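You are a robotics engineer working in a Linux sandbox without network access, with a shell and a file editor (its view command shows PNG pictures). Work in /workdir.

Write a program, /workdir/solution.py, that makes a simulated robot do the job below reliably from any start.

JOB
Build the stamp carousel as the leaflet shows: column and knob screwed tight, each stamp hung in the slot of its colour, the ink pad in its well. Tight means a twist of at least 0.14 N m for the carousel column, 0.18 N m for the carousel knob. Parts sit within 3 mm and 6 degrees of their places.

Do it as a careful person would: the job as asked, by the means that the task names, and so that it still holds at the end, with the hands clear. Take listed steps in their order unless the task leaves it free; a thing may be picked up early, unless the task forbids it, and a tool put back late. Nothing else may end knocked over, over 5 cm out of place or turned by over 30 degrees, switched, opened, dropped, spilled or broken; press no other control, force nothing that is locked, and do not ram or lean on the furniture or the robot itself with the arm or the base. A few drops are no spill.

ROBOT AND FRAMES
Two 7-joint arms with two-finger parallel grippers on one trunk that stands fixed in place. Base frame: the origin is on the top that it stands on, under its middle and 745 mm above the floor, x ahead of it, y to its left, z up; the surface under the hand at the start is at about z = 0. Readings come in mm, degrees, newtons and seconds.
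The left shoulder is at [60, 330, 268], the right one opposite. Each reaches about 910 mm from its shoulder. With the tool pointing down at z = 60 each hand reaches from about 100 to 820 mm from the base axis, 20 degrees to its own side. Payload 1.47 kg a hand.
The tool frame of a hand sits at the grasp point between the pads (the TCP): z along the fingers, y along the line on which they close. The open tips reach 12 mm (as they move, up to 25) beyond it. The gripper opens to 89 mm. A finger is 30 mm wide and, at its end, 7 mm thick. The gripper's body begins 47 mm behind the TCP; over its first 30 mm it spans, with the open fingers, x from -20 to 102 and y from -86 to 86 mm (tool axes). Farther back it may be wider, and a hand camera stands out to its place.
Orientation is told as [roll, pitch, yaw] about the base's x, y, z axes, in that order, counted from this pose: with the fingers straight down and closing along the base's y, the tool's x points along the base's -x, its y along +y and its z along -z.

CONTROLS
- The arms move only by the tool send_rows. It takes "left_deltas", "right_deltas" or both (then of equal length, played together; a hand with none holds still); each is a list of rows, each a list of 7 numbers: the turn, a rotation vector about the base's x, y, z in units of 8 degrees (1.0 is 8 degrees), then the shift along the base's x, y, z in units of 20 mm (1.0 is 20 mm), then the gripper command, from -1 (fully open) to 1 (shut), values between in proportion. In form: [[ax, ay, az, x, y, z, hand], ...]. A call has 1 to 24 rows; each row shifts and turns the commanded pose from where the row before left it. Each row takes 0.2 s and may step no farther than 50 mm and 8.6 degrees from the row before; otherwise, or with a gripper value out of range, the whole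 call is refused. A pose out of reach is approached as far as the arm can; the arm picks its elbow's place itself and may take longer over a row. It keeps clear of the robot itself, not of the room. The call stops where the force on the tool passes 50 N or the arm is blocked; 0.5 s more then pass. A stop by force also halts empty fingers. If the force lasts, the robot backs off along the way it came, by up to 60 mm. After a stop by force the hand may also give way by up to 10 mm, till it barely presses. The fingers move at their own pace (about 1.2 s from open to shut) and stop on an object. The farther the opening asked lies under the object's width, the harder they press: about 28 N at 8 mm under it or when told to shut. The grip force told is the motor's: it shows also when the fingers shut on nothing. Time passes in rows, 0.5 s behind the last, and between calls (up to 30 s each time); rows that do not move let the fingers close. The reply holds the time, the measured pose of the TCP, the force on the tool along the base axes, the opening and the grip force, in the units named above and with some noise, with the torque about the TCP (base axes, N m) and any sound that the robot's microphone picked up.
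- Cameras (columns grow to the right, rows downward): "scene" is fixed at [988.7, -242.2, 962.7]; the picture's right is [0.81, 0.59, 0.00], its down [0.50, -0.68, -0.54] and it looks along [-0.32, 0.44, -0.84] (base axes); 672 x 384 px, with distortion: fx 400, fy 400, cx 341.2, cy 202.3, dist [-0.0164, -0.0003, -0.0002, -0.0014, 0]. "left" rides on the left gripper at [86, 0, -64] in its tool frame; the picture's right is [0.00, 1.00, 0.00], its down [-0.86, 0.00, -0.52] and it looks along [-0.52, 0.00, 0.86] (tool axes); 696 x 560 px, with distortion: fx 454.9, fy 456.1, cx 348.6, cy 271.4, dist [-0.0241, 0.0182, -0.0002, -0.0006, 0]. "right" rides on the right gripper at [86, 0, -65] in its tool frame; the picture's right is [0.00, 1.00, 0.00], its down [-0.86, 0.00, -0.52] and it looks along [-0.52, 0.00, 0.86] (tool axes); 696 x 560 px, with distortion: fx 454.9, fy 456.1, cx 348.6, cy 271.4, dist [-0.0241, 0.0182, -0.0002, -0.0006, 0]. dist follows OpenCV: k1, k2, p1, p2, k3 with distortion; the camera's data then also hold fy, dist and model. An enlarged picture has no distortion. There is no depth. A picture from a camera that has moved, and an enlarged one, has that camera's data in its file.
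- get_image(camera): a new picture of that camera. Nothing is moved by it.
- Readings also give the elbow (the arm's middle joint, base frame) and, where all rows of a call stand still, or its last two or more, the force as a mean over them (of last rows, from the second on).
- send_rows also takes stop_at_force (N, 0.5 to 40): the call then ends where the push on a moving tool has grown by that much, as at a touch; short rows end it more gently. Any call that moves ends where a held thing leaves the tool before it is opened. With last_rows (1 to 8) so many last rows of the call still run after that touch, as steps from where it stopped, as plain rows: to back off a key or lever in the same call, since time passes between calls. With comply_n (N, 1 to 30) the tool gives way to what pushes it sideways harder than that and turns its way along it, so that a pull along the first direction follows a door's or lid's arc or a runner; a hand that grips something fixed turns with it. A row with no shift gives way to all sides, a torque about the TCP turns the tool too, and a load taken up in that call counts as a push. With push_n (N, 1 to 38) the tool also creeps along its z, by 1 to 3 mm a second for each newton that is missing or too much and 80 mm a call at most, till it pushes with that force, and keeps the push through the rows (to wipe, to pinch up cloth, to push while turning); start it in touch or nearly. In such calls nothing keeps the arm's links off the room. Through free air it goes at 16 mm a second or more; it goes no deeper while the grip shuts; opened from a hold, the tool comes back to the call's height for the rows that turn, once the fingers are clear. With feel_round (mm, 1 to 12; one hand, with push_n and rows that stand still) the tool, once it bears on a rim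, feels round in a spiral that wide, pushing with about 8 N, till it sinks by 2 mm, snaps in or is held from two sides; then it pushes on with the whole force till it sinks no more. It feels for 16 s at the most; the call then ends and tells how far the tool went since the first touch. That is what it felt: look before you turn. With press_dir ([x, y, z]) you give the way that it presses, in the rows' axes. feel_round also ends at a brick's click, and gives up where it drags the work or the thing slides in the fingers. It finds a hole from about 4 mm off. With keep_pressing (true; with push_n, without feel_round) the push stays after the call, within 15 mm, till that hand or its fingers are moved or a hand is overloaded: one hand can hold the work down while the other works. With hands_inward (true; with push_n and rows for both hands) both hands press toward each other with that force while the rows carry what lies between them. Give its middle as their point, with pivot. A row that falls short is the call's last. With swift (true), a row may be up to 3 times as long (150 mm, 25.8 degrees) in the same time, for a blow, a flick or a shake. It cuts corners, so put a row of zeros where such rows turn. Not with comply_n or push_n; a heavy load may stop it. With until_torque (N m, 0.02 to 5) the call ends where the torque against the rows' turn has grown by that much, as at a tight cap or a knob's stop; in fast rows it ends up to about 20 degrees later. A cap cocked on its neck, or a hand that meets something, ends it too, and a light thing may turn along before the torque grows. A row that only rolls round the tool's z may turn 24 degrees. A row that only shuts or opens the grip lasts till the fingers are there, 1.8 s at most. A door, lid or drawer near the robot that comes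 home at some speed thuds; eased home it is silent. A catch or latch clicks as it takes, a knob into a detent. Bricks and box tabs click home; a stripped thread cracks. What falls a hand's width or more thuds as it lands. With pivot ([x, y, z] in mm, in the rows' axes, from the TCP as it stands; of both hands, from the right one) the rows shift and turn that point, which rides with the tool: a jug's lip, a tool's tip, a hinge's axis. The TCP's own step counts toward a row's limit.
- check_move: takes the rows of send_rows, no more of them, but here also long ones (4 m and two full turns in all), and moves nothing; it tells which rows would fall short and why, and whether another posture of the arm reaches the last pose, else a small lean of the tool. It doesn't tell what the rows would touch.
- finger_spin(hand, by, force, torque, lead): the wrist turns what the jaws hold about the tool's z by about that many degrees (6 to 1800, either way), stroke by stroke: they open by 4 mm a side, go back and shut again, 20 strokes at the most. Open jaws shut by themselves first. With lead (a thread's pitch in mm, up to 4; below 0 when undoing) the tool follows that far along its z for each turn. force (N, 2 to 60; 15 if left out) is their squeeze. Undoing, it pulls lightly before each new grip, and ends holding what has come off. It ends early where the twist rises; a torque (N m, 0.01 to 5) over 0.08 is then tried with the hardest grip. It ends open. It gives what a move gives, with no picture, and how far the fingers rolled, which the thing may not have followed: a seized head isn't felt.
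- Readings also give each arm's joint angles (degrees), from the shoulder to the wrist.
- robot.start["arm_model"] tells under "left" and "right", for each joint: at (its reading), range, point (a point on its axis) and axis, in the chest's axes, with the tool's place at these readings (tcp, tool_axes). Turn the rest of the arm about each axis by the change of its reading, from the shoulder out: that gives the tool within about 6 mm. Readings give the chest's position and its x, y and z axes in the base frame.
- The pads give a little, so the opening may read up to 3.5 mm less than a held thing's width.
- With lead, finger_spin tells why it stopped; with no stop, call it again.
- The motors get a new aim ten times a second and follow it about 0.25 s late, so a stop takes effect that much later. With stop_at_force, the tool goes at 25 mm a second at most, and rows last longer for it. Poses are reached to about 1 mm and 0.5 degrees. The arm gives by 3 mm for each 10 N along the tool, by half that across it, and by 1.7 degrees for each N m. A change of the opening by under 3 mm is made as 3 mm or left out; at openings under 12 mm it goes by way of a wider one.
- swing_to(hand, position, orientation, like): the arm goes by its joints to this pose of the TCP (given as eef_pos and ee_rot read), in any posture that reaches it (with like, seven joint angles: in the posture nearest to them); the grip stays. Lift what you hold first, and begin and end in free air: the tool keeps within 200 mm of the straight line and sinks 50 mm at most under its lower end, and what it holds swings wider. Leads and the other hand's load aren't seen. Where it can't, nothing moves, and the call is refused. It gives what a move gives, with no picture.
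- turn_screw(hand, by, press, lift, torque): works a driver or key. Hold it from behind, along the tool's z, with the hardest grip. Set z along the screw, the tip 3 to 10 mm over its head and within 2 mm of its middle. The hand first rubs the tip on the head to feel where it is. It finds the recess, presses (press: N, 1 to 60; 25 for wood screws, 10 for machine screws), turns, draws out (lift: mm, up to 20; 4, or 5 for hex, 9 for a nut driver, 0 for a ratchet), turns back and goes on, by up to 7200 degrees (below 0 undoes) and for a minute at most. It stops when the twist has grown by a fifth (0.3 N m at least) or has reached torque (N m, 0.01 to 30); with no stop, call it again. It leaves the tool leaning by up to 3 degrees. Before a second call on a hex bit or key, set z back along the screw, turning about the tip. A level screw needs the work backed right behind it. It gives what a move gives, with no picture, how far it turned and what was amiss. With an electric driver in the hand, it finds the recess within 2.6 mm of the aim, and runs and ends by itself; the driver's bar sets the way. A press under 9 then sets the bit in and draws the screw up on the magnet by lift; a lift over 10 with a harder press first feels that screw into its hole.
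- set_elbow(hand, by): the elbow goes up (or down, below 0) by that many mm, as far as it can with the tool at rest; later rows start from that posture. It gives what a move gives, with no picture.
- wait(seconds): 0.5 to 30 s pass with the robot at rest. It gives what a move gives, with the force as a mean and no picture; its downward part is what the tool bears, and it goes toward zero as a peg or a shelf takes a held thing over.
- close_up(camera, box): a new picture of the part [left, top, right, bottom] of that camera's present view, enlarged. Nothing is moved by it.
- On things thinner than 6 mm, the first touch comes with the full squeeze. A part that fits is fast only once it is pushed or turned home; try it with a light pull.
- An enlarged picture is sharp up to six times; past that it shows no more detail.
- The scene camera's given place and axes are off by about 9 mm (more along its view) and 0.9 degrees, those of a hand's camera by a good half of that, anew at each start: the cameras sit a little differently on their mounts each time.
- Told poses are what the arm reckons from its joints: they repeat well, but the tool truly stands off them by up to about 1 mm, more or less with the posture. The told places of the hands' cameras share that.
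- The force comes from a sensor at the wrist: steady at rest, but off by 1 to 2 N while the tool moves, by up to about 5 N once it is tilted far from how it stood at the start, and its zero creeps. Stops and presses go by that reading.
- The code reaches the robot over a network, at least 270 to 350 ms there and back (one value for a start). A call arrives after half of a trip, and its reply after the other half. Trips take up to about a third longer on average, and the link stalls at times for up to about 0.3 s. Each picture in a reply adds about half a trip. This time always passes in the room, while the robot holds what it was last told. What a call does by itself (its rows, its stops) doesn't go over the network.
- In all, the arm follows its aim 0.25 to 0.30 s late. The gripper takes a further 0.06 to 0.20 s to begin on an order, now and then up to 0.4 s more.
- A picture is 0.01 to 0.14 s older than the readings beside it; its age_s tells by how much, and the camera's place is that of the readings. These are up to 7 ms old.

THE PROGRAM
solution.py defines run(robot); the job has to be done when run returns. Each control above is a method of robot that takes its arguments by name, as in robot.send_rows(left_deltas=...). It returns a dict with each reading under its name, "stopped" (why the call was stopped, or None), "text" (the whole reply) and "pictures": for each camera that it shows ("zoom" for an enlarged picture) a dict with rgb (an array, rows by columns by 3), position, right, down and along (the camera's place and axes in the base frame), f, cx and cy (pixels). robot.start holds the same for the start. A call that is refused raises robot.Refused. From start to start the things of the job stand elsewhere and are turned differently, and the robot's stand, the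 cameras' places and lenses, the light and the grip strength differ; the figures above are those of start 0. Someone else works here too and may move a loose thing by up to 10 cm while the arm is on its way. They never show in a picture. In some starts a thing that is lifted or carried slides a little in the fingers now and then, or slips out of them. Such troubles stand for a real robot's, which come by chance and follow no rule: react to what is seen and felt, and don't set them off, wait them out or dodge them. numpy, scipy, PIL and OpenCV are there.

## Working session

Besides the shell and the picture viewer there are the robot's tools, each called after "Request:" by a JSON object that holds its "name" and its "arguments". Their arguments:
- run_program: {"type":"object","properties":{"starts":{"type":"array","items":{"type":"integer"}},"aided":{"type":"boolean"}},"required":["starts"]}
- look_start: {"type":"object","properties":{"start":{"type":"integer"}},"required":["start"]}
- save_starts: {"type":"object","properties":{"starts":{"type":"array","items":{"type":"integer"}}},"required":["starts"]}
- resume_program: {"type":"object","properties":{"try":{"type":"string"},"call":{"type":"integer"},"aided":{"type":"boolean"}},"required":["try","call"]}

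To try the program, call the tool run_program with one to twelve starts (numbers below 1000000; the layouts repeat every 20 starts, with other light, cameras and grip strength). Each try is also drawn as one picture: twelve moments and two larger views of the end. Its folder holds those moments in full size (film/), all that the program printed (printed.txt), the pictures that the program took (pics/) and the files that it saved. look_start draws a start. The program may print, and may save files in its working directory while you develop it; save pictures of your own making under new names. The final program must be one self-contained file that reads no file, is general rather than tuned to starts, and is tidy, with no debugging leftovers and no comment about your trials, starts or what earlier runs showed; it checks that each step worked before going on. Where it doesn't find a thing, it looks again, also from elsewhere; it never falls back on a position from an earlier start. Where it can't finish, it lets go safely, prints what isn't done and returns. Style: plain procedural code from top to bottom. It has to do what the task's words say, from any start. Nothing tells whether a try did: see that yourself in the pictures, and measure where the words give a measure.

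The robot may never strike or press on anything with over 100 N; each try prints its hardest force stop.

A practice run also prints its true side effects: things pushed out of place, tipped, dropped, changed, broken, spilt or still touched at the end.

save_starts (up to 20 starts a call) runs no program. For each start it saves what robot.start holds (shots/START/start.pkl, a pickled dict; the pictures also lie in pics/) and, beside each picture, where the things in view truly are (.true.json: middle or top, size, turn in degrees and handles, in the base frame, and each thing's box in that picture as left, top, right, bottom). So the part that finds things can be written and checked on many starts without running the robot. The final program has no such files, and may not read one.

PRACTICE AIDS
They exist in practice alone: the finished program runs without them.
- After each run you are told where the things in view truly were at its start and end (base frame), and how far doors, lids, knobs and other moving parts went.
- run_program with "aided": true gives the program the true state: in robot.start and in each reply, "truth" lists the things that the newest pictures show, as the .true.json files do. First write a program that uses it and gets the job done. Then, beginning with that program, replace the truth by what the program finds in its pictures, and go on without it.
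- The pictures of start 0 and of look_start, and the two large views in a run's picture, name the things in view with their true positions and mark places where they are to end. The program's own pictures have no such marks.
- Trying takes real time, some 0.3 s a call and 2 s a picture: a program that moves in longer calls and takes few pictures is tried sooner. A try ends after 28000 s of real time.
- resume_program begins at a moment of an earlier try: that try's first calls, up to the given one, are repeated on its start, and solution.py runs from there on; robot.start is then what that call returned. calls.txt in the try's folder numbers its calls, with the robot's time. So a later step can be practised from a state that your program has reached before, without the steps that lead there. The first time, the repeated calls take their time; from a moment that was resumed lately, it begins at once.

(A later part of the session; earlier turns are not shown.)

```bash
cd /workdir && cat dev/p1.py dev/p2.py
```

```text
"""Builds the stamp carousel as its leaflet shows.

The left hand assembles; the right hand passes it the parts that lie beyond its reach.
Every part is found by matching a model of its shape to the hand cameras' pictures, is
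measured again in the fingers, and is checked in its place before the next step begins.
Lengths are in mm, angles in degrees, and poses in the robot's base frame.
"""
import functools

import cv2
import numpy as np
from scipy.spatial.transform import Rotation

# ---------------------------------------------------------------- the parts

# Round parts as stacked tubes (from height, to height, inner radius, outer radius).
TUBES = {
    "column": [(0, 49.6, 0, 10.8), (49.6, 102.6, 0, 5.8), (102.6, 118.6, 0, 2.8)],
    "ring": [(0, 8, 6.3, 15)],
    "wheel": [(6, 28, 6.3, 12)],
    "sleeve": [(0, 16, 6.3, 10)],
    "dish": [(0, 14, 25.8, 28.9), (0, 4, 3.35, 25.8)],
    "knob": [(0, 20, 3, 6.6), (20, 31.2, 0, 13.7)],
    "stamp": [(0, 3, 0, 13), (3, 13.3, 0, 13.9), (13.3, 38, 0, 4.5), (38, 58.6, 0, 11)],
}
COLOURS = ["yellow", "green", "teal", "blue", "purple", "pink", "red", "orange"]  # round the wheel
BASE_HALF, BASE_TOP = np.array([130.0, 85.0]), 18.0
STUD, STUD_TOP = np.array([-45.0, 0.0]), 32.0
WELL, WELL_HALF = np.array([85.0, -20.0]), np.array([26.1, 39.1])
PAD_HALF, TIN_HALF, LABEL_HALF = np.array([25.5, 38.5]), np.array([25.0, 38.0]), np.array([18.0, 30.0])
LID_RIM, PAD_TOP = 13.5, 20.0
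WHEEL_RADIUS, PLATE_TOP, HANG_RADIUS = 75.0, 6.0, 58.0
BOARD_TOP = 8.0
LEAFLET_HALF, LEAFLET_DEPTH, LEAFLET_TOP = 210.0, 193.0, (-150.0, 260.0)  # it stands as a wedge

# ---------------------------------------------------------------- the robot

UP = np.array([0.0, 0.0, 1.0])
TOOL_DOWN = np.diag([-1.0, 1.0, -1.0])
FULL_OPENING = 89.0
SHOULDER = {"left": np.array([60.0, 330.0, 268.0]), "right": np.array([60.0, -330.0, 268.0])}
ROLL_SIGN = {"left": 1.0, "right": -1.0}
UPPER_ARM, FOREARM, WRIST_OFFSET, WRIST_TO_TCP = 297.7, 351.2, 76.0, 246.5

state = {}  # the robot, its newest readings, the cameras' corrections and the jaws' commands
things = {}  # name -> what is known of that thing: kind, pos, rot


class Trouble(Exception):
    """A step did not go as meant; it is looked at again and repeated."""


# ---------------------------------------------------------------- geometry

def unit(v):
    return v / (np.linalg.norm(v, axis=-1, keepdims=True) + 1e-12)


def flat(v):
    return np.array([v[0], v[1], 0.0])


def turn(vector):
    return cv2.Rodrigues(np.radians(np.array(vector, float)))[0]


def turn_vector(rot):
    return Rotation.from_matrix(rot).as_rotvec(degrees=True)


def heading(angle):
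    return np.array([np.cos(np.radians(angle)), np.sin(np.radians(angle)), 0.0])


def bearing(v):
    return np.degrees(np.arctan2(v[1], v[0]))


def wrap(angle):
    return (angle + 180.0) % 360.0 - 180.0


def angle_between(a, b):
    return np.degrees(np.arctan2(np.linalg.norm(np.cross(a, b)), a @ b))


def swing(a, b):
    """The rotation vector of the shortest turn from direction a to direction b."""
    axis = np.cross(a, b)
    if np.linalg.norm(axis) < 1e-9:
        axis = np.cross(a, [0.6, 0.8, 0.0])
    return unit(axis) * angle_between(a, b)


def tool_rot(yaw, lean=(0.0, 0.0, 0.0)):
    return turn(lean) @ turn(UP * yaw) @ TOOL_DOWN


def yaw_and_lean(rot):
    lean = swing(-UP, rot[:, 2])
    return bearing((turn(lean).T @ rot @ TOOL_DOWN)[:, 0]), lean


def new_thing(name, pos, rot):
    return {"name": name, "kind": name.split()[-1], "pos": np.array(pos, float), "rot": np.array(rot, float)}


def on_axis(thing, height):
    return thing["pos"] + thing["rot"][:, 2] * height


def moved(thing, by=(0.0, 0.0, 0.0), turned=(0.0, 0.0, 0.0), about=0.0):
    return dict(thing, pos=about + turn(turned) @ (thing["pos"] - about) + by, rot=turn(turned) @ thing["rot"])


def relative(thing, pos, rot):
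    """The thing as seen from a frame, such as the tool's."""
    return dict(thing, pos=rot.T @ (thing["pos"] - pos), rot=rot.T @ thing["rot"])


def in_room(thing, pos, rot):
    return dict(thing, pos=pos + rot @ thing["pos"], rot=rot @ thing["rot"])


def tilt_of(thing):
    return angle_between(thing["rot"][:, 2], UP)


def tip_length(opening):
    """How far the fingertips stand beyond the TCP at this opening."""
    return 25.0 - 13.0 * (max(opening - 15.0, 0.0) / 74.0) ** 2.5


def rectangle(middle, half):
    return middle + half * np.array([[-1, -1], [1, -1], [1, 1], [-1, 1]])


def prism(corners, low, high):
    return np.array([[x, y, z] for z in (low, high) for x, y in corners], float)


@functools.cache
def pieces(kind):
    """The corners of the convex pieces that make up a thing, in its own frame."""
    circle = np.array([heading(angle)[:2] for angle in range(0, 360, 15)])
    if kind == "base":
        return [prism(rectangle(0, BASE_HALF), 0, BASE_TOP), prism(STUD + 4 * circle, BASE_TOP, STUD_TOP)]
    if kind == "pad":
        return [prism(rectangle(0, PAD_HALF), 0, PAD_TOP)]
    if kind == "leaflet":
        profile = np.vstack([np.linspace(corner, LEAFLET_TOP, 30) for corner in ((0, 0), (-LEAFLET_DEPTH, 0))])
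        return [np.array([[x, y, z] for x, z in profile for y in np.linspace(-LEAFLET_HALF, LEAFLET_HALF, 36)])]
    plate = [prism(WHEEL_RADIUS * circle, 0, PLATE_TOP)] if kind == "wheel" else []
    return plate + [prism(outer * circle, low, high) for low, high, _, outer in TUBES[kind]]


def corners_of(thing):
    return thing["pos"] + np.vstack(pieces(thing["kind"])) @ thing["rot"].T


def middle_of(thing):
    corners = corners_of(thing)
    return (corners.min(0) + corners.max(0)) / 2


def lowest(thing):
    return corners_of(thing)[:, 2].min()


def hand_boxes(opening):
    """The hand as boxes in the tool frame, fingers first: their middles and half sizes."""
    tip, face = tip_length(opening), opening / 2
    finger = [(-15.5, 15.5, face, face + 7, tip - 9, tip), (-15.5, 15.5, face, face + 14, -49, tip - 9),
              (-13, 13, face, face + 30, -60, tip - 40), (-8, 8, face, face + 51, -85, tip - 55)]
    bounds = finger + [(x0, x1, -y1, -y0, z0, z1) for x0, x1, y0, y1, z0, z1 in finger]
    bounds += [(-22, 28, -52, 52, -80, -47), (-57, 40, -53, 53, -180, -80),
               (20, 109, -15, 15, -130, -66), (-48, 48, -48, 48, -292, -180)]
    bounds = np.array(bounds, float).reshape(-1, 3, 2)
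    return bounds.mean(2), np.ptp(bounds, axis=2) / 2


def posture(hand, pos, rot):
    """Estimates the arm's posture at this pose, elbow up; None if it is out of reach."""
    along = rot[:, 2]
    out = unit(flat(pos - SHOULDER[hand]))
    for _ in range(5):
        out = unit(out - (out @ along) * along)
        wrist = pos - WRIST_TO_TCP * along - WRIST_OFFSET * out
        line = wrist - SHOULDER[hand]
        span = np.clip(np.linalg.norm(line), 150.0, UPPER_ARM + FOREARM - 0.1)
        rise = np.arcsin(unit(line)[2]) + np.arccos(
            (UPPER_ARM ** 2 + span ** 2 - FOREARM ** 2) / (2 * UPPER_ARM * span))
        ahead = unit(flat(line))
        elbow = SHOULDER[hand] + UPPER_ARM * (np.cos(rise) * ahead + np.sin(rise) * UP)
        out = forearm = turn(np.cross(UP, ahead) * 12.75) @ unit(wrist - elbow)
    if span > UPPER_ARM + FOREARM - 14.0:
        return None
    return {"elbow": elbow, "wrist": wrist, "bearing": bearing(ahead),
            "stoop": 79.8 - np.degrees(rise), "bend": angle_between(forearm, along),
            "roll": np.degrees(np.arctan2(forearm @ rot[:, 1], forearm @ rot[:, 0]))}


# ---------------------------------------------------------------- moving

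def order(name, **arguments):
    try:
        reply = getattr(state["robot"], name)(**arguments)
    except state["robot"].Refused as refusal:
        raise Trouble(f"the robot refused: {refusal}") from None
    if "left_eef_pos" in reply:
        state["readings"] = reply
    return reply


def reading(hand, name):
    return np.array(state["readings"][f"{hand}_{name}"], float)[()]


def tool_pose(hand):
    rot = Rotation.from_euler("xyz", reading(hand, "ee_rot"), degrees=True).as_matrix()
    return reading(hand, "eef_pos"), rot @ TOOL_DOWN


def send(hand, steps, **options):
    """Plays (turn, shift) steps, and returns the last reply; a stop ends them."""
    grip = float(np.clip(1.0 - 2.0 * state["jaws"][hand] / FULL_OPENING, -1.0, 1.0))
    rows = [[*(np.array(t) / 8.0).tolist(), *(np.array(s) / 20.0).tolist(), grip] for t, s in steps]
    for first in range(0, len(rows), 24):
        reply = order("send_rows", **{f"{hand}_deltas": rows[first:first + 24]}, **options)
        if reply["stopped"]:
            break
    return reply


def stand_still(hand, rows, **options):
    return send(hand, [(np.zeros(3), np.zeros(3))] * rows, **options)


def shift(hand, vector, step=20.0, **options):
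    count = max(1, int(np.ceil(np.linalg.norm(vector) / step)))
    return send(hand, [(np.zeros(3), np.array(vector) / count)] * count, **options)


def follow(hand, poses):
    """Takes the tool through these poses, one a row."""
    track = [tool_pose(hand), *poses]
    reply = send(hand, [(turn_vector(rot @ last_rot.T), pos - last)
                        for (last, last_rot), (pos, rot) in zip(track, track[1:])])
    (here, here_rot), (pos, rot) = tool_pose(hand), poses[-1]
    if len(poses) > 6: note("  at", hand, pos, yaw_and_lean(rot), "err", here - pos, "j", reading(hand, "joint angles"), "est", [(posture(hand, pos, rot) or {}).get(k) for k in ("stoop", "bend", "roll")])  #DBG
    if reply["stopped"]:
        raise Trouble(reply["stopped"])
    if np.linalg.norm(here - pos) > 6.0 or np.linalg.norm(turn_vector(here_rot @ rot.T)) > 3.0:
        raise Trouble(f"the {hand} arm fell short")


def move(hand, pos, rot, step=20.0):
    """Goes straight to a pose nearby."""
    start, start_rot = tool_pose(hand)
    sweep = turn_vector(rot @ start_rot.T)
    count = 1 + int(max(np.linalg.norm(pos - start) / step, np.linalg.norm(sweep) / 6.0))
    follow(hand, [(start + share * (pos - start), turn(share * sweep) @ start_rot)
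                  for share in np.linspace(0, 1, count + 1)[1:]])


def turn_about(hand, point, angle):
    """Turns the tool about the plumb line through a point."""
    pos, rot = tool_pose(hand)
    turns = [turn(UP * part) for part in np.linspace(0, angle, 2 + int(abs(angle) / 4.0))[1:]]
    follow(hand, [(point + part @ (pos - point), part @ rot) for part in turns] + 2 * [
        (point + turns[-1] @ (pos - point), turns[-1] @ rot)])


def feel_along(hand, vector, force=4.0, step=2.5, enough=0.0):
    """Moves by a vector until the tool touches something; returns how far it stopped short.

    A touch counts if it comes twice at the same place, or no more than enough before the end.
    """
    goal, way, left = tool_pose(hand)[0] + vector, unit(vector), np.linalg.norm(vector)
    for attempt in range(5):
        stopped = shift(hand, way * left, step, stop_at_force=force)["stopped"]
        before, left = left, (goal - tool_pose(hand)[0]) @ way
        if not stopped:
            return 0.0
        if left < max(enough, 0.5) or (attempt and before - left < 1.5):
            break
    return max(left, 0.1)


def set_jaws(hand, opening):
    """Asks for this opening, and returns the one that the fingers came to."""
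    state["jaws"][hand] = opening
    stand_still(hand, 1)
    return reading(hand, "opening")


def raise_elbow(hand):
    """A high elbow keeps the upper arm off the leaflet and the wrist within its range."""
    arm = posture(hand, *tool_pose(hand))
    if not arm or reading(hand, "elbow")[2] < arm["elbow"][2] - 7.0:
        order("set_elbow", hand=hand, by=120)


# ---------------------------------------------------------------- pictures

CAMERA_ON_TOOL = np.array([86.0, 0.0, -64.0])
WOOD = np.array([150.0, 120.0, 80.0])  # pictures are balanced so that the table shows this colour


def make_view(hand, picture):
    """A picture without distortion, with what is needed to project into it."""
    lens = np.array([[picture["f"], 0.0, picture["cx"]],
                     [0.0, picture.get("fy", picture["f"]), picture["cy"]], [0.0, 0.0, 1.0]])
    rgb = picture["rgb"].astype(np.float32)
    if picture.get("dist") is not None:
        maps = cv2.initUndistortRectifyMap(lens, np.array(picture["dist"], float), None, lens,
                                           rgb.shape[1::-1], cv2.CV_32FC1)
        rgb = cv2.remap(rgb, *maps, cv2.INTER_LINEAR, borderMode=cv2.BORDER_REPLICATE)
        state["lens"] = lens, rgb.shape[1::-1]
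    if hand not in state["gain"]:
        state["gain"][hand] = white_balance(rgb)
    return {"hand": hand, "rgb": rgb * state["gain"][hand], "lens": lens,
            "place": np.array(picture["position"], float),
            "axes": np.array([picture["right"], picture["down"], picture["along"]], float),
            "tool": tool_pose(hand), "opening": reading(hand, "opening")}


def white_balance(rgb):
    """The gains that give the wood, which fills most of the picture, its usual colour."""
    pixels = cv2.blur(rgb[:rgb.shape[0] * 3 // 5], (5, 5))[::4, ::4].reshape(-1, 3) + 1.0
    pixels = pixels[pixels.sum(1) > np.percentile(pixels.sum(1), 55)]
    return (WOOD / np.median(pixels, axis=0)).astype(np.float32)


def camera_of(view):
    """The camera's place and axes, corrected for how it sits on its mount."""
    mount = state["mount"][view["hand"]]
    return view["place"] + mount[:3] @ view["axes"], turn(mount[3:]).T @ view["axes"]


def project(view, points):
    place, axes = camera_of(view)
    seen = (points - place) @ axes.T @ view["lens"].T
    return seen[..., :2] / np.maximum(seen[..., 2:], 1.0)


def sight_line(view, pixel):
    place, axes = camera_of(view)
    return place, unit(np.linalg.solve(view["lens"], [*pixel, 1.0]) @ axes)


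def point_at_height(view, pixel, height):
    place, direction = sight_line(view, pixel)
    return place + direction * (height - place[2]) / min(direction[2], -0.05)


def pixel_size(view, point):
    place, axes = camera_of(view)
    return max((point - place) @ axes[2], 20.0) / view["lens"][0, 0]


def in_picture(view, pixels, margin=3.0):
    return ((pixels >= margin) & (pixels < np.array(view["rgb"].shape[1::-1]) - 1 - margin)).all(-1)


def look(hand, point=None, half=None):
    """Takes a picture with the hand's camera, enlarged round a point if one is given."""
    if point is not None:
        pos, rot = tool_pose(hand)
        lens, size = state["lens"]
        now = {"hand": hand, "lens": lens, "place": pos + rot @ CAMERA_ON_TOOL,
               "axes": np.array([[0, 1, 0], [-0.8556, 0, -0.5176], [-0.5176, 0, 0.8556]]) @ rot.T}
        radius = np.clip(half / pixel_size(now, point), 47.0, None)
        if radius < 0.45 * size[1]:
            middle = np.clip(project(now, point), radius, np.array(size) - radius)
            box = [int(v) for v in (*(middle - radius), *(middle + radius))]
            return make_view(hand, order("close_up", camera=hand, box=box)["pictures"]["zoom"])
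    return make_view(hand, order("get_image", camera=hand)["pictures"][hand])


# ---------------------------------------------------------------- the parts' edges

def polygon_edges(corners, height, spacing, eye=None):
    """Points and directions along a level polygon; with an eye, only on its sides that face away."""
    points, directions = [np.zeros((0, 3))], [np.zeros((0, 3))]
    for a, b in zip(corners, np.roll(corners, -1, axis=0)):
        side = flat(b - a)
        if eye is None or np.cross(side, flat(eye[:2] - a))[2] > 0:
            count = max(2, int(np.linalg.norm(side) / spacing))
            points.append([*a, height] + np.linspace(0, 1, count + 2)[1:-1, None] * side)
            directions.append(np.tile(unit(side), (count, 1)))
    return np.vstack(points), np.vstack(directions)


def tube_edges(tubes, eye, spacing):
    """Points and directions along the rims and the side outlines of stacked tubes."""
    points, directions = [], []
    rims = {(z, r) for low, high, inner, outer in tubes for z in (low, high) for r in (inner, outer)}
    for height, radius in sorted(rims):
        if radius > 0:
            angles = np.linspace(0, 2 * np.pi, max(16, int(6.3 * radius / spacing)), endpoint=False)
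            x, y = np.cos(angles), np.sin(angles)
            points.append(np.array([radius * x, radius * y, np.full(len(x), height)]).T)
            directions.append(np.array([-y, x, 0 * x]).T)
    steep = np.hypot(*eye[:2]) / np.linalg.norm(eye)
    for low, high, _, radius in tubes:
        heights = np.linspace(low, high, max(2, int(steep * (high - low) / spacing)) + 2)[1:-1]
        spread = np.degrees(np.arccos(min(radius / (np.hypot(*eye[:2]) + 1e-6), 1.0)))
        for side in (-spread, spread):
            points.append(radius * heading(bearing(eye) + side) + heights[:, None] * UP)
            directions.append(np.tile(UP, (len(heights), 1)))
    return np.vstack(points), np.vstack(directions)


def wheel_patch(slot):
    corners = np.array([[19.8, -6.7], [44.4, -15.3], [44.4, 15.3], [19.8, 6.7]])
    return corners @ turn(UP * 45.0 * slot)[:2, :2].T


def hidden_by(thing, points, eye):
    """Which points a part hides from the eye."""
    start = (points - thing["pos"]) @ thing["rot"]
    ray = unit(eye - points) @ thing["rot"]
    hidden = np.zeros(len(points), bool)
    reach = np.r_[np.arange(0.5, 6.0, 0.7), np.arange(6.0, 60.0, 2.0), np.arange(60.0, 170.0, 4.0)]
    x, y, height = start.T[..., None] + ray.T[..., None] * reach
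    radius = np.sqrt(x * x + y * y)
    if thing["kind"] == "pad":
        return ((np.abs(x) < TIN_HALF[0]) & (np.abs(y) < TIN_HALF[1]) & (height > 1.0) & (height < PAD_TOP - 1.0)).any(1)
    plate = [(0, PLATE_TOP, 6.3, WHEEL_RADIUS)] if thing["kind"] == "wheel" else []
    for low, high, inner, outer in TUBES.get(thing["kind"], []) + plate:
        hidden |= ((height > low + 0.03) & (height < high - 0.03)
                   & (radius >= inner * 1.003) & (radius < outer - 0.03)).any(1)
    return hidden


def hidden_by_fingers(view, points):
    pos, rot = view["tool"]
    ends = (points - pos) @ rot
    rays = CAMERA_ON_TOOL - ends
    shares = np.clip((np.linspace(-16.5, 16.5, 8) - ends[:, :1]) / np.maximum(rays[:, :1], 1.0), 0.0, 1.0)
    samples = ends[:, None] + rays[:, None] * shares[..., None]
    return ((np.abs(samples[..., 0]) < 17.0) & (samples[..., 2] < tip_length(view["opening"]) + 1.5)
            & (np.abs(np.abs(samples[..., 1]) - view["opening"] / 2 - 20.0) < 20.0)).any(1)


def visible_edges(thing, view, spacing, blockers=()):
    """Points on the thing's edges that the view should show, and their directions, in its frame."""
    place = camera_of(view)[0]
    eye = (place - thing["pos"]) @ thing["rot"]
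    if thing["kind"] == "base":
        edges = [polygon_edges(rectangle(0, BASE_HALF), BASE_TOP, 4 * spacing, eye),
                 polygon_edges(rectangle(WELL, WELL_HALF), BASE_TOP, 4 * spacing)]
    elif thing["kind"] == "pad":
        edges = [polygon_edges(rectangle(0, LABEL_HALF), PAD_TOP, 2 * spacing),
                 polygon_edges(rectangle(0, PAD_HALF), PAD_TOP - 1.0, 2 * spacing, eye if eye[2] > PAD_TOP else None),
                 polygon_edges(rectangle(0, PAD_HALF), LID_RIM, 3 * spacing),
                 polygon_edges(rectangle(0, TIN_HALF), 1.0, 3 * spacing)]
    elif thing["kind"] == "leaflet":
        corner, slope = np.array([0.0, LEAFLET_HALF, 0.0]), np.insert(LEAFLET_TOP, 1, 0.0)
        edges = [(np.linspace(start, start + side, 40), np.tile(unit(side), (40, 1)))
                 for start, side in ((-corner, 2 * corner), (-corner, slope), (corner, slope))]
    else:
        edges = [tube_edges(TUBES[thing["kind"]], eye, spacing)]
    if thing["kind"] == "wheel":
        edges += [polygon_edges(wheel_patch(slot), PLATE_TOP, 3 * spacing) for slot in range(8)]
    own_points, directions = (np.vstack(part) for part in zip(*edges))
    points = thing["pos"] + own_points @ thing["rot"].T
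    hidden = hidden_by_fingers(view, points) | ~in_picture(view, project(view, points))
    for blocker in (thing, *blockers):
        hidden |= hidden_by(blocker, points, place)
    return own_points[~hidden], directions[~hidden]


def edge_normals(view, points, directions):
    pixels = project(view, points)
    along = unit(project(view, points + 0.1 * directions) - pixels)
    return pixels, along[:, ::-1] * [-1.0, 1.0]


# ---------------------------------------------------------------- fitting a model to pictures

def nearest_edges(view, pixels, normals, reach):
    """How far along its normal each pixel has an edge (pixels), and how clear that is (0 to 1)."""
    step = 0.5 if reach <= 5 else 1.0 if reach <= 14 else 2.0
    if step not in view:
        view[step] = cv2.GaussianBlur(view["rgb"], (0, 0), 0.4 + step)
    offsets = step * np.arange(-int(reach / step) - 3, int(reach / step) + 4)
    profile = 0.0
    for side in (-3 * step, 0.0, 3 * step):
        grid = (pixels + side * normals[:, ::-1] * [1, -1])[:, None] + offsets[:, None] * normals[:, None]
        profile = profile + cv2.remap(view[step], grid.astype(np.float32), None, cv2.INTER_LINEAR,
                                      borderMode=cv2.BORDER_REPLICATE) / 3.0
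    slope = np.linalg.norm(profile[:, 4:] - profile[:, :-4], axis=2)
    slope /= 0.5 + profile[:, 2:-2].mean(2) / 200.0
    offsets = offsets[2:-2]
    left, middle, right = slope[:, :-2], slope[:, 1:-1], slope[:, 2:]
    merit = np.sqrt(middle) * ((middle >= left) & (middle > right))
    best = np.argmax(merit * np.exp(-(offsets[1:-1] / reach) ** 2), axis=1)
    a, b, c, merit = (v[np.arange(len(best)), best] for v in (left, middle, right, merit))
    fine = np.clip(0.5 * (a - c) / np.minimum(a - 2 * b + c, -1e-6), -0.5, 0.5)
    return offsets[1:-1][best] + fine * step, np.clip((merit ** 2 - 4.0) / 12.0, 0.0, 1.0)


def edge_pulls(thing, view, edges, reach):
    """For each edge point: how the poses of thing and camera move it, its miss, weight and match."""
    size = pixel_size(view, thing["pos"])
    levers, directions = (part @ thing["rot"].T for part in edges)
    pixels, normals = edge_normals(view, thing["pos"] + levers, directions)
    span = max(reach / size, 1.5)
    miss, clear = nearest_edges(view, pixels, normals, span)
    place, axes = camera_of(view)
    seen = (thing["pos"] + levers - place) @ axes.T
    pull = np.column_stack([normals, -(normals * seen[:, :2]).sum(1) / seen[:, 2]]) * view["lens"][0, 0] / seen[:, 2:]
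    return (np.hstack([pull @ axes, np.radians(np.cross(levers, pull @ axes))]),
            -np.hstack([pull, np.radians(np.cross(seen, pull))]), miss,
            clear / (1.0 + (miss / (0.4 * span)) ** 2) / (1.0 + 0.3 * span) ** 2,
            (clear > 0.2) & (np.abs(miss) < max(1.0, 0.5 / size)))


def fit(thing, views, reaches, pos_spread, rot_spread, frame=np.eye(3), blockers=(), calibrate=None):
    """Moves the model onto the edges in the views; returns it with the share of edges that match.

    The edges are sought ever nearer (reaches, mm). The spreads tell how far the thing may lie
    from the given pose, along the axes of frame. With calibrate, that hand's camera is fitted too.
    """
    first = thing
    prior = np.r_[np.ones(3) * pos_spread, np.ones(3) * rot_spread, 6.0, 6.0, 12.0, 0.7, 0.7, 0.7] ** -2
    for reach in reaches:
        outlines = [(view, visible_edges(thing, view, 1.3, blockers)) for view in views]
        outlines = [(view, edges) for view, edges in outlines if len(edges[0]) >= 5]
        if not outlines:
            return thing, 0.0
        for _ in range(4):
            by_thing, by_camera, misses, weights, matched = map(np.concatenate, zip(
                *(edge_pulls(thing, view, edges, reach) for view, edges in outlines)))
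            rows = np.hstack([by_thing[:, :3] @ frame, by_thing[:, 3:] @ frame, by_camera * bool(calibrate)])
            away = np.concatenate([(thing["pos"] - first["pos"]) @ frame,
                                   turn_vector(thing["rot"] @ first["rot"].T) @ frame,
                                   state["mount"].get(calibrate, np.zeros(6))])
            change = np.linalg.solve(rows.T * weights @ rows + np.diag(prior), rows.T * weights @ misses - prior * away)
            thing = moved(thing, frame @ change[:3], frame @ change[3:6], about=thing["pos"])
            if calibrate:
                state["mount"][calibrate] = state["mount"][calibrate] + change[6:]
            if np.abs(change).max() < 0.05 * reach:
                break
    return thing, float(matched.mean())
```

```bash
cd /workdir && cat dev/p3.py dev/p4.py
```

```text
# ---------------------------------------------------------------- colours

# Hue from, hue to, least and greatest saturation, least and greatest brightness.
SHADES = {
    "red": (-10, 11, 0.58, 1, 50, 999), "orange": (12, 31, 0.72, 1, 70, 999),
    "yellow": (37, 58, 0.72, 1, 70, 999), "green": (100, 150, 0.42, 1, 35, 999),
    "teal": (158, 198, 0.47, 1, 35, 999), "blue": (206, 240, 0.47, 1, 35, 999),
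    "purple": (252, 298, 0.38, 1, 35, 999), "pink": (318, 356, 0.28, 0.7, 75, 999),
    "brass": (20, 54, 0.7, 1, 45, 999), "steel": (0, 360, 0, 0.26, 70, 999),
    "wood": (16, 42, 0.3, 0.85, 40, 999), "slate": (70, 250, 0, 0.45, 12, 85),
    "cream": (22, 52, 0.12, 0.5, 55, 999), "paper": (0, 360, 0, 0.32, 90, 999),
}
BRASS = ("ring", "sleeve", "knob")
# What a thing is first seen by: a shade, where that is on it, and its least and greatest length.
MARKS = {
    "base": [("slate", (0, 0, BASE_TOP), 235, 330)],
    "column": [("steel", (0, 0, 110), 4, 45), ("steel", (0, 0, 49.6), 8, 30)],
    "ring": [("brass", (0, 0, 4), 22, 48)],
    "wheel": [("teal", (0, 33, PLATE_TOP), 18, 45), ("pink", (-23, -23, PLATE_TOP), 18, 45)],
    "sleeve": [("brass", (0, 0, 8), 15, 45)],
    "dish": [("hole", (0, 0, 4), 3, 11)],
    "knob": [("brass", (0, 0, 23), 20, 65)],
    "stamp": [(None, (0, 0, 49), 15, 50)],
    "pad": [("blue", (0, 0, PAD_TOP), 45, 95), ("blue", (0, 0, 3), 70, 105)],
}
# How things rest, as (tilt, height of what they rest on): as laid out, and after a fall.
USUAL_RESTS = {"base": [(0, 0)], "ring": [(0, 6), (0, 17)], "dish": [(0, 0), (0, 8)]}
OTHER_RESTS = {"column": [(92, 8)], "sleeve": [(90, 8), (0, 18)], "pad": [(180, 4), (90, 4), (0, 18), (180, 18)],
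               "dish": [(11, 0), (0, 18), (180, 4), (180, 18), (90, 4)],
               "knob": [(180, 4), (180, 18), (71, 6), (92, 6), (0, 18)],
               "stamp": [(94, 6), (94, 18), (47, 2), (0, 18), (180, 8)]}
CLUTTER_TOP = 32.0  # the height allowed for at the edge of whatever else stands on the table
GRID = np.moveaxis(np.mgrid[220.0:830.0:2.0, -400.0:880.0:2.0], 0, -1)  # the table within reach


def shade_mask(view, shade):
    if "hsv" not in view:
        view["hsv"] = cv2.cvtColor(cv2.GaussianBlur(view["rgb"], (0, 0), 0.8), cv2.COLOR_RGB2HSV)
    if shade == "hole":
        value = view["hsv"][..., 2]
        return (value < 0.72 * cv2.morphologyEx(value, cv2.MORPH_CLOSE, np.ones((19, 19)))).astype(np.uint8)
    if shade not in view:
        first, last, dull, vivid, dark, bright = SHADES[shade]
        hue, saturation, value = cv2.split(view["hsv"])
        view[shade] = (((hue - first) % 360 <= last - first) & (saturation >= dull) & (saturation <= vivid)
                       & (value >= dark) & (value <= bright)).astype(np.uint8)
    return view[shade]


def painted_parts(thing, view):
    """The thing's parts of a sure shade, as (shade, convex pieces)."""
    kind = thing["kind"]
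    if kind == "base":
        return [("slate", [prism(rectangle(0, BASE_HALF), 0, BASE_TOP)])]
    if kind == "pad":
        label, tin = prism(rectangle(0, LABEL_HALF), PAD_TOP, PAD_TOP), prism(rectangle(0, TIN_HALF), 0, LID_RIM)
        return [("blue", [label if unit(view["place"] - thing["pos"]) @ thing["rot"][:, 2] > 0.45 else tin])]
    if kind == "wheel":
        return [(colour, [prism(wheel_patch(slot), PLATE_TOP, PLATE_TOP)]) for slot, colour in enumerate(COLOURS)]
    if kind == "stamp":
        return [(thing["name"].split()[0], pieces(kind)[-1:])]
    return [] if kind == "column" else [("brass" if kind in BRASS else "cream", pieces(kind))]


def silhouette(view, thing, convex_pieces):
    mask = np.zeros(view["rgb"].shape[:2], np.uint8)
    place, axes = camera_of(view)
    for corners in convex_pieces:
        corners = thing["pos"] + corners @ thing["rot"].T
        corners = corners[(corners - place) @ axes[2] > 15.0]
        if len(corners):
            cv2.fillConvexPoly(mask, cv2.convexHull((project(view, corners) * 4).astype(np.int32)), 1, shift=2)
    return mask


def grown(mask, pixels):
    return cv2.dilate(mask, np.ones((2 * int(pixels) + 1,) * 2, np.uint8))


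def colour_match(thing, view):
    """How well the thing's painted parts fill patches of their shade (1 at best)."""
    scores = []
    for shade, convex_pieces in painted_parts(thing, view):
        inside = silhouette(view, thing, convex_pieces)
        left, top, width, height = cv2.boundingRect(inside)
        rim = int(4.0 / pixel_size(view, thing["pos"])) + 1
        box = np.s_[max(top - rim, 0):top + height + rim, max(left - rim, 0):left + width + rim]
        inside, seen = inside[box], shade_mask(view, shade)[box]
        scores.append((inside & seen).sum() / (1.0 + (inside | (seen & grown(inside, rim))).sum()))
    return float(np.mean(scores)) if scores else 0.75


# ---------------------------------------------------------------- finding things

def from_above(view, image, height):
    """The image as it falls on the table's grid at this height."""
    pixels = project(view, np.dstack([GRID, np.full(GRID.shape[:2], height)]))
    return cv2.remap(image, pixels.astype(np.float32), None, cv2.INTER_LINEAR)


def covered(view, names):
    """The pixels that the fingers and the named things take up."""
    pos, rot = view["tool"]
    mask = silhouette(view, {"pos": pos, "rot": rot},
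                      [prism(rectangle(middle[:2], half[:2]), middle[2] - half[2], middle[2] + half[2])
                       for middle, half in zip(*hand_boxes(view["opening"]))][:8])
    for name in names:
        mask |= silhouette(view, things[name], pieces(things[name]["kind"]))
    return grown(mask, 3)


def sightings(view, shade, shortest, longest, height, taken):
    """Patches of a shade and length outside the taken pixels, as (pixel, bearing of the long side)."""
    mask = cv2.morphologyEx(shade_mask(view, shade) & (1 - taken), cv2.MORPH_CLOSE, np.ones((3, 3)))
    mask = cv2.morphologyEx(mask, cv2.MORPH_OPEN, np.ones((3, 3) if longest < 200 else (9, 9)))
    found = []
    for contour in cv2.findContours(mask, cv2.RETR_EXTERNAL, cv2.CHAIN_APPROX_SIMPLE)[0]:
        outline = np.array([point_at_height(view, p[0], height)[:2] for p in cv2.convexHull(contour)])
        middle, sides, angle = cv2.minAreaRect(outline.astype(np.float32))
        if shortest <= max(sides) <= longest and min(sides) > 0.4 * shortest:
            found.append((project(view, np.array([*middle, height])), angle + 90.0 * (sides[1] > sides[0])))
    return found


def guesses(name, view, rests, taken):
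    """For each patch in the view, the poses at rest in which the thing would explain it."""
    kind = name.split()[-1]
    for shade, mark, shortest, longest in MARKS[kind]:
        for pixel, angle in sightings(view, shade or name.split()[0], shortest, longest, mark[2], taken):
            group = []
            for tilt, ground in rests:
                yaws = ({"base": [angle, angle + 180], "pad": [angle + 90]}.get(kind, [0])
                        if tilt % 180 == 0 and kind != "wheel" else range(0, 360, 15))
                for yaw in yaws:
                    rot = turn(UP * yaw) @ turn([0, tilt, 0])
                    height = ground - lowest(new_thing(name, np.zeros(3), rot)) + (rot @ mark)[2]
                    group.append(new_thing(name, point_at_height(view, pixel, height) - rot @ mark, rot))
            spot = point_at_height(view, pixel, 15.0)
            if group and (GRID[0, 0] < spot[:2]).all() and (spot[:2] < GRID[-1, -1]).all():
                yield group


def shows(view, thing):
    """Whether the view holds the whole thing, with little in front of it."""
    corners = corners_of(thing)
    if not in_picture(view, project(view, corners)).all() or hidden_by_fingers(view, corners).mean() > 0.2:
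        return False
    inside = silhouette(view, thing, pieces(thing["kind"]))
    return (inside & covered(view, others_than(thing["name"]))).sum() < 0.3 * inside.sum()


def others_than(name):
    """The things whose places are sure and that may hide this one."""
    return [other for other in things if name != "base" and other not in (name, "base", *state["doubtful"])]


def may_lean(thing):
    return thing["kind"] in ("wheel", "dish", "pad") or 15.0 < tilt_of(thing) < 165.0


def fit_flat(thing, views, reaches, spread, **options):
    """Fits a thing that can only slide and turn on what it stands on."""
    return fit(thing, views, reaches, (spread, spread, 1e-3), (1e-3, 1e-3, spread / 4.0), **options)


def settle(thing, views, reaches, rise=4.0):
    """Fits a thing that rests on the table or a board; returns it with a score (1 at best)."""
    lean = 6.0 if may_lean(thing) else 0.4
    if thing["kind"] == "base":
        thing, match = fit_flat(dict(thing, pos=flat(thing["pos"])), views, (20, 12, 6, 3, 1.5), 20.0)
    else:
        thing, match = fit(thing, views, reaches, (6, 6, rise), (lean, lean, 8))
    if lowest(thing) < -1.5:
        sight = middle_of(thing) - camera_of(views[0])[0]
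        thing = moved(thing, -sight * lowest(thing) / sight[2])
        thing, match = fit(thing, views, reaches[-2:], (6, 6, 0.05), (lean, lean, 8))
    afloat = max(lowest(thing) - BASE_TOP - 3.0, 0.0)
    return thing, match * (0.25 + np.mean([colour_match(thing, view) for view in views])) - 0.05 * afloat


def by_score(result):
    return result[1]


def polish(thing, views, reaches=(3, 1.5), rise=4.0, enough=0.75):
    """Settles the thing again from nearby poses, as long as that gives a better score."""
    best, last = settle(thing, views, reaches, rise), -1.0
    while last + 0.03 < best[1] < enough:
        thing, last = best
        mark = thing["pos"] + thing["rot"] @ MARKS[thing["kind"]][0][1]
        sight = unit(mark - camera_of(views[0])[0])
        starts = [moved(thing, by=sight * rise * step) for step in (-2.2, -1.1, 1.1, 2.2) if rise > 1.0]
        if may_lean(thing):
            starts += [moved(thing, turned=axis * 7.0, about=mark) for axis in (*np.eye(3), *-np.eye(3))]
        best = max([best] + [settle(start, views, reaches, rise) for start in starts], key=by_score)
    return best


def best_pose(name, views, rests):
    """The pose of this thing that the views bear out best, with its score."""
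    rough = []
    for view in views:
        for group in guesses(name, view, rests, covered(view, others_than(name))):
            tints = [colour_match(guess, view) for guess in group]
            group = [settle(guess, [view], (4, 2.5), 0.1) for guess, tint in zip(group, tints)
                     if tint > max(0.3, max(tints) - 0.25)]
            rough += [(*polish(thing, [view], rise=0.1, enough=0.6), view)
                      for thing, score in sorted(group, key=by_score)[-3:] if score > 0.2]
    best = (None, 0.0)
    for thing, score, view in sorted(rough, key=by_score, reverse=True)[:4]:
        if score > best[1] - 0.1:
            near = [view] + sorted((v for v in views if v is not view and shows(v, thing)),
                                   key=lambda v: pixel_size(v, thing["pos"]))[:2]
            thing, score = polish(thing, near, enough=0.9)
            astray = max(np.linalg.norm(thing["pos"] - things.get(name, thing)["pos"]) - 150.0, 0.0)
            refuted = sum(np.linalg.norm(thing["pos"] - pos) < 20.0 for pos in state["refuted"].get(name, []))
            best = max(best, (thing, score - min(astray / 2000.0, 0.1) - 0.12 * refuted), key=by_score)
    return best


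def accept(thing, score=1.0):
    """Takes a newly found pose as true; what is built on the base goes with the base."""
    note("found", thing, score, against_truth(thing))  #DBG
    if thing["name"] == "base":
        for name in state["placed"]:
            things[name] = in_room(relative(things[name], things["base"]["pos"], things["base"]["rot"]),
                                   thing["pos"], thing["rot"])
    things[thing["name"]] = thing
    state["doubtful"].discard(thing["name"])


def find(names, views, least=0.4):
    """Finds these things in the views, the clearest first; returns the names of those not found."""
    found = {}
    for name in names:
        found[name] = best_pose(name, views, USUAL_RESTS.get(name, [(0, 4)]))
        if found[name][1] > (0.5 if name.endswith("stamp") else 0.7):
            accept(*found.pop(name))
    for name in found:
        rests = OTHER_RESTS.get(name.split()[-1], [])
        thing, score = best_pose(name, views, rests)
        found[name] = max(found[name], (thing, score - 0.05), key=by_score)
    while found and max(found.values(), key=by_score)[1] > least:
        name = max(found, key=lambda name: found[name][1])
        accept(*found.pop(name))
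        for other, (thing, _) in found.items():
            if thing and np.linalg.norm(middle_of(thing) - middle_of(things[name])) < 20.0:
                rests = USUAL_RESTS.get(other, [(0, 4)]) + OTHER_RESTS.get(thing["kind"], [])
                found[other] = best_pose(other, views, rests)
    if found: note("not found", list(found.items()))  #DBG
    return list(found)


def find_leaflet(views):
    """Finds the leaflet by its lower edge, where its paper meets the table."""
    seen, paper = 1e-3, 0.0
    for view in views:
        free = 1 - covered(view, things)
        seen = seen + from_above(view, free.astype(np.float32), 0.0)
        paper = paper + from_above(view, (free & shade_mask(view, "paper")).astype(np.float32), 0.0)
    best = (0.3, None)
    for yaw in range(-30, 31, 2):
        ahead, across = np.einsum("ij,ikl->jkl", turn(UP * yaw)[:2, :2], np.mgrid[-130:131:2, -220:221:2])
        kernel = (np.abs(ahead) < 12.0) * (np.abs(across) < LEAFLET_HALF) * -np.sign(ahead)
        answer = cv2.filter2D(paper / seen, -1, kernel / (kernel > 0).sum(), borderType=cv2.BORDER_CONSTANT)
        if answer.max() > best[0]:
            best = (answer.max(), new_thing("leaflet", [*GRID.reshape(-1, 2)[answer.argmax()], 0.0], turn(UP * yaw)))
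    if best[1]:
        things["leaflet"], match = fit(best[1], views, (12, 6, 3, 1.5), (5, 15, 0.01), (0.01, 0.01, 2))
        note("leaflet", best, things["leaflet"], match)  #DBG


# ---------------------------------------------------------------- the table's map

def map_ground(view):
    """Adds to the map where the view shows the table, where that is bare, and where it has a step."""
    free = (1 - covered(view, things)).astype(np.float32)
    level = cv2.GaussianBlur(np.log(view["rgb"].sum(2) + 30.0), (0, 0), 1.3)
    slope = np.hypot(cv2.Sobel(level, -1, 1, 0), cv2.Sobel(level, -1, 0, 1)) / 8.0
    wood = free * shade_mask(view, "wood")
    state["ground"] = state["ground"] + np.dstack([
        from_above(view, free, CLUTTER_TOP - 8.0), from_above(view, wood, CLUTTER_TOP - 8.0),
        from_above(view, wood, BOARD_TOP), from_above(view, wood * np.minimum(slope, 0.03), BOARD_TOP)])


def review(view):
    """Checks that the loose things in the view are where they were, and seeks those that are not."""
    for name, thing in things.items():
        if name not in ("base", "leaflet", *state["placed"]) and shows(view, thing):
            if polish(thing, [view], enough=0.4)[1] < 0.36:
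                note("doubt", thing, polish(thing, [view], enough=0.4), against_truth(thing))  #DBG
                state["doubtful"].add(name)
    find(sorted(state["doubtful"] - {"base"}), [view], least=0.5)
    map_ground(view)


# ---------------------------------------------------------------- room to move

IMPOSSIBLE = 100.0
MARGINS = (2, 5, 9, 15, 30)
CROWDING = np.array([IMPOSSIBLE, 3.0, 1.5, 0.6, 0.2])  # the cost of coming within each margin
MOST_STOOP = {"left": 57.0, "right": 66.0}  # the left upper arm has to pass over the leaflet
PARKED = {"left": np.array([500.0, 480.0, 300.0]), "right": np.array([380.0, -480.0, 300.0])}


def cells(points):
    index = np.clip(np.round((points[:, :2] - GRID[0, 0]) / 2.0), 0, np.array(GRID.shape[:2]) - 1)
    return tuple(index.astype(int).T)


def disc(radius):
    return cv2.getStructuringElement(cv2.MORPH_ELLIPSE, (2 * int(np.ceil(radius / 2.0)) + 1,) * 2)


def tops_of(some_things):
    """How high these things stand over each cell of the grid."""
    tops = np.full(GRID.shape[:2], -50.0, np.float32)
    for thing in some_things:
        for corners in pieces(thing["kind"]):
            corners = thing["pos"] + corners @ thing["rot"].T
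            outline = ((corners[:, :2] - GRID[0, 0])[:, ::-1] * 8).astype(np.int32)
            heights, layer = np.ceil(corners[:, 2]), np.full_like(tops, -50.0)
            for below, level in zip(np.unique(heights), np.unique(heights)[1:]):
                cv2.fillConvexPoly(layer, cv2.convexHull(outline[heights >= below]), float(level), shift=4)
            tops = np.maximum(tops, layer)
    return tops


def obstacles(without=()):
    """The heights of all that stands on the table, grown by each of the margins."""
    seen, bare = np.moveaxis(state["ground"], -1, 0)[:2]
    clutter = cv2.morphologyEx(((seen > 0.9) & (bare < 0.3)).astype(np.uint8), cv2.MORPH_OPEN, disc(4))
    clutter = cv2.morphologyEx(clutter, cv2.MORPH_CLOSE, disc(8))
    tops = np.where(clutter, CLUTTER_TOP + 25.0 * cv2.erode(clutter, disc(40)), -50.0).astype(np.float32)
    tops = np.maximum(tops, tops_of(thing for name, thing in things.items() if name not in without))
    return np.dstack([cv2.dilate(tops, disc(margin)) + margin for margin in MARGINS])


def roughness():
    """How uneven the table looks at each cell: board edges and pegs stand out."""
    wood, slope = np.moveaxis(state["ground"], -1, 0)[2:]
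    return cv2.blur(np.where(wood > 0.9, slope / (wood + 1e-6), 0.035).astype(np.float32), (3, 3))


@functools.cache
def hand_points(opening):
    """Points on the fingers, and points just outside the rest of the hand, in the tool frame."""
    parts = [[], []]
    for index, (middle, half) in enumerate(zip(*hand_boxes(opening))):
        body = index not in (0, 1, 4, 5)
        steps = [np.linspace(-1, 1, 2 + int(2 * size / (11.0 if body else 5.5))) for size in half]
        lattice = np.stack(np.meshgrid(*steps), -1).reshape(-1, 3)
        parts[body].append(middle + lattice[np.abs(lattice).max(1) == 1.0] * (half + 3.0 * body))
    return [np.vstack(part) for part in parts]


def crowding(maps, pos, rot, opening, load=None):
    """How close the hand at this pose, and what it holds, comes to anything."""
    fingers, body = (pos + points @ rot.T for points in hand_points(round(opening)))
    points = np.vstack([fingers, body] + ([corners_of(in_room(load, pos, rot))] if load else []))
    return CROWDING @ (maps[cells(points)] > points[:, 2:]).any(0) + IMPOSSIBLE * (body[:, 2].min() < BOARD_TOP + 4.0)


def strain(hand, pos, rot, maps):
    """How awkward a pose is for the arm."""
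    arm = posture(hand, pos, rot)
    if not arm or not 18.0 < arm["bend"] < 135.0 or arm["stoop"] > MOST_STOOP[hand]:
        return IMPOSSIBLE
    forearm = np.linspace(arm["wrist"], arm["elbow"], 8)[:5]
    return (IMPOSSIBLE * (maps[cells(forearm)][:, -1] > forearm[:, 2] - 55.0).any()
            + (arm["roll"] / 140.0) ** 4 + 0.5 * max(abs(arm["roll"]) - 160.0, 0.0)
            + 0.25 * max(arm["stoop"] - 47.0, 0.0) + 0.1 * max(35.0 - arm["bend"], 0.0))


def pose_cost(hand, positions, rot, opening, maps, load=None):
    """The strain and crowding at the worst of these positions of the tool."""
    cost = max(strain(hand, pos, rot, maps) for pos in positions)
    return cost if cost >= IMPOSSIBLE else cost + max(crowding(maps, pos, rot, opening, load) for pos in positions)


def yaw_sweep(hand, pos, rot):
    """The turn about the plumb line that takes the tool to a pose within the wrist's range."""
    roll = posture(hand, pos, rot)["roll"] - ROLL_SIGN[hand] * reading(hand, "joint angles")[6]
    return roll + wrap(yaw_and_lean(rot)[0] - yaw_and_lean(tool_pose(hand)[1])[0] - roll)


def route(hand, pos, rot, via):
    """The poses on the way to a pose; the tool turns between the two via points."""
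    start, start_rot = tool_pose(hand)
    (yaw, lean), end_lean, sweep = yaw_and_lean(start_rot), yaw_and_lean(rot)[1], yaw_sweep(hand, pos, rot)
    turning = abs(sweep) + np.linalg.norm(end_lean - lean)
    corners = np.column_stack([[start, *via, pos], [0.0, 0.0, 1.0, 1.0]])
    poses = []
    for a, b in zip(corners, corners[1:]):
        count = int(np.ceil(max(np.linalg.norm((b - a)[:3]) / 38.0, (b - a)[3] * turning / 8.0)))
        for *point, share in [*np.linspace(a, b, count + 1)[1:], b][:2 * count]:
            poses.append((np.array(point), tool_rot(yaw + share * sweep, lean + share * (end_lean - lean))))
    return poses or [(pos, rot)]


def drawn_in(hand, point, height, radius):
    """The point, raised to at least this height and brought within this radius of the shoulder."""
    out = flat(point - SHOULDER[hand])
    return flat(point) - unit(out) * max(np.linalg.norm(out) - radius, 0.0) + UP * max(point[2], height)


def travel(hand, pos, rot):
    """Takes the hand to a pose by the clearest way, with the other hand out of the way."""
    other = "right" if hand == "left" else "left"
    if other in state["at work"]:
        state["at work"].discard(other)
        park(other)
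    if not posture(hand, pos, rot):
        raise Trouble(f"the {hand} arm cannot reach there")
    raise_elbow(hand)
    maps, load = obstacles(), state["held"] if state["held"] and state["held"]["hand"] == hand else None
    maps[..., -1] = np.maximum(maps[..., -1], 90.0)
    opening = max(reading(hand, "opening"), state["jaws"][hand])
    ways = {}
    for height in (0.0, 160.0, 210.0, 260.0, 310.0):
        for radius in (900.0, 620.0, 540.0):
            via = [drawn_in(hand, point, height, radius) for point in (tool_pose(hand)[0], pos)]
            key = tuple(np.round(np.concatenate(via)))
            if key not in ways:
                poses = route(hand, pos, rot, via)
                ways[key] = poses, sum(0.02 + crowding(maps, *pose, opening, load)
                                       + 5.0 * (strain(hand, *pose, maps) >= IMPOSSIBLE) for pose in poses)
    poses, cost = min(ways.values(), key=by_score)
    if cost > 4: note("  way", cost, len(poses))  #DBG
    if cost > IMPOSSIBLE + 3.0 * crowding(maps, *tool_pose(hand), opening, load):
        raise Trouble(f"the {hand} arm has no clear way")
    state["at work"].add(hand)
    follow(hand, poses)


def park(hand):
    travel(hand, PARKED[hand], tool_rot(bearing(PARKED[hand] - SHOULDER[hand]) - 180.0))
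    state["at work"].discard(hand)
```

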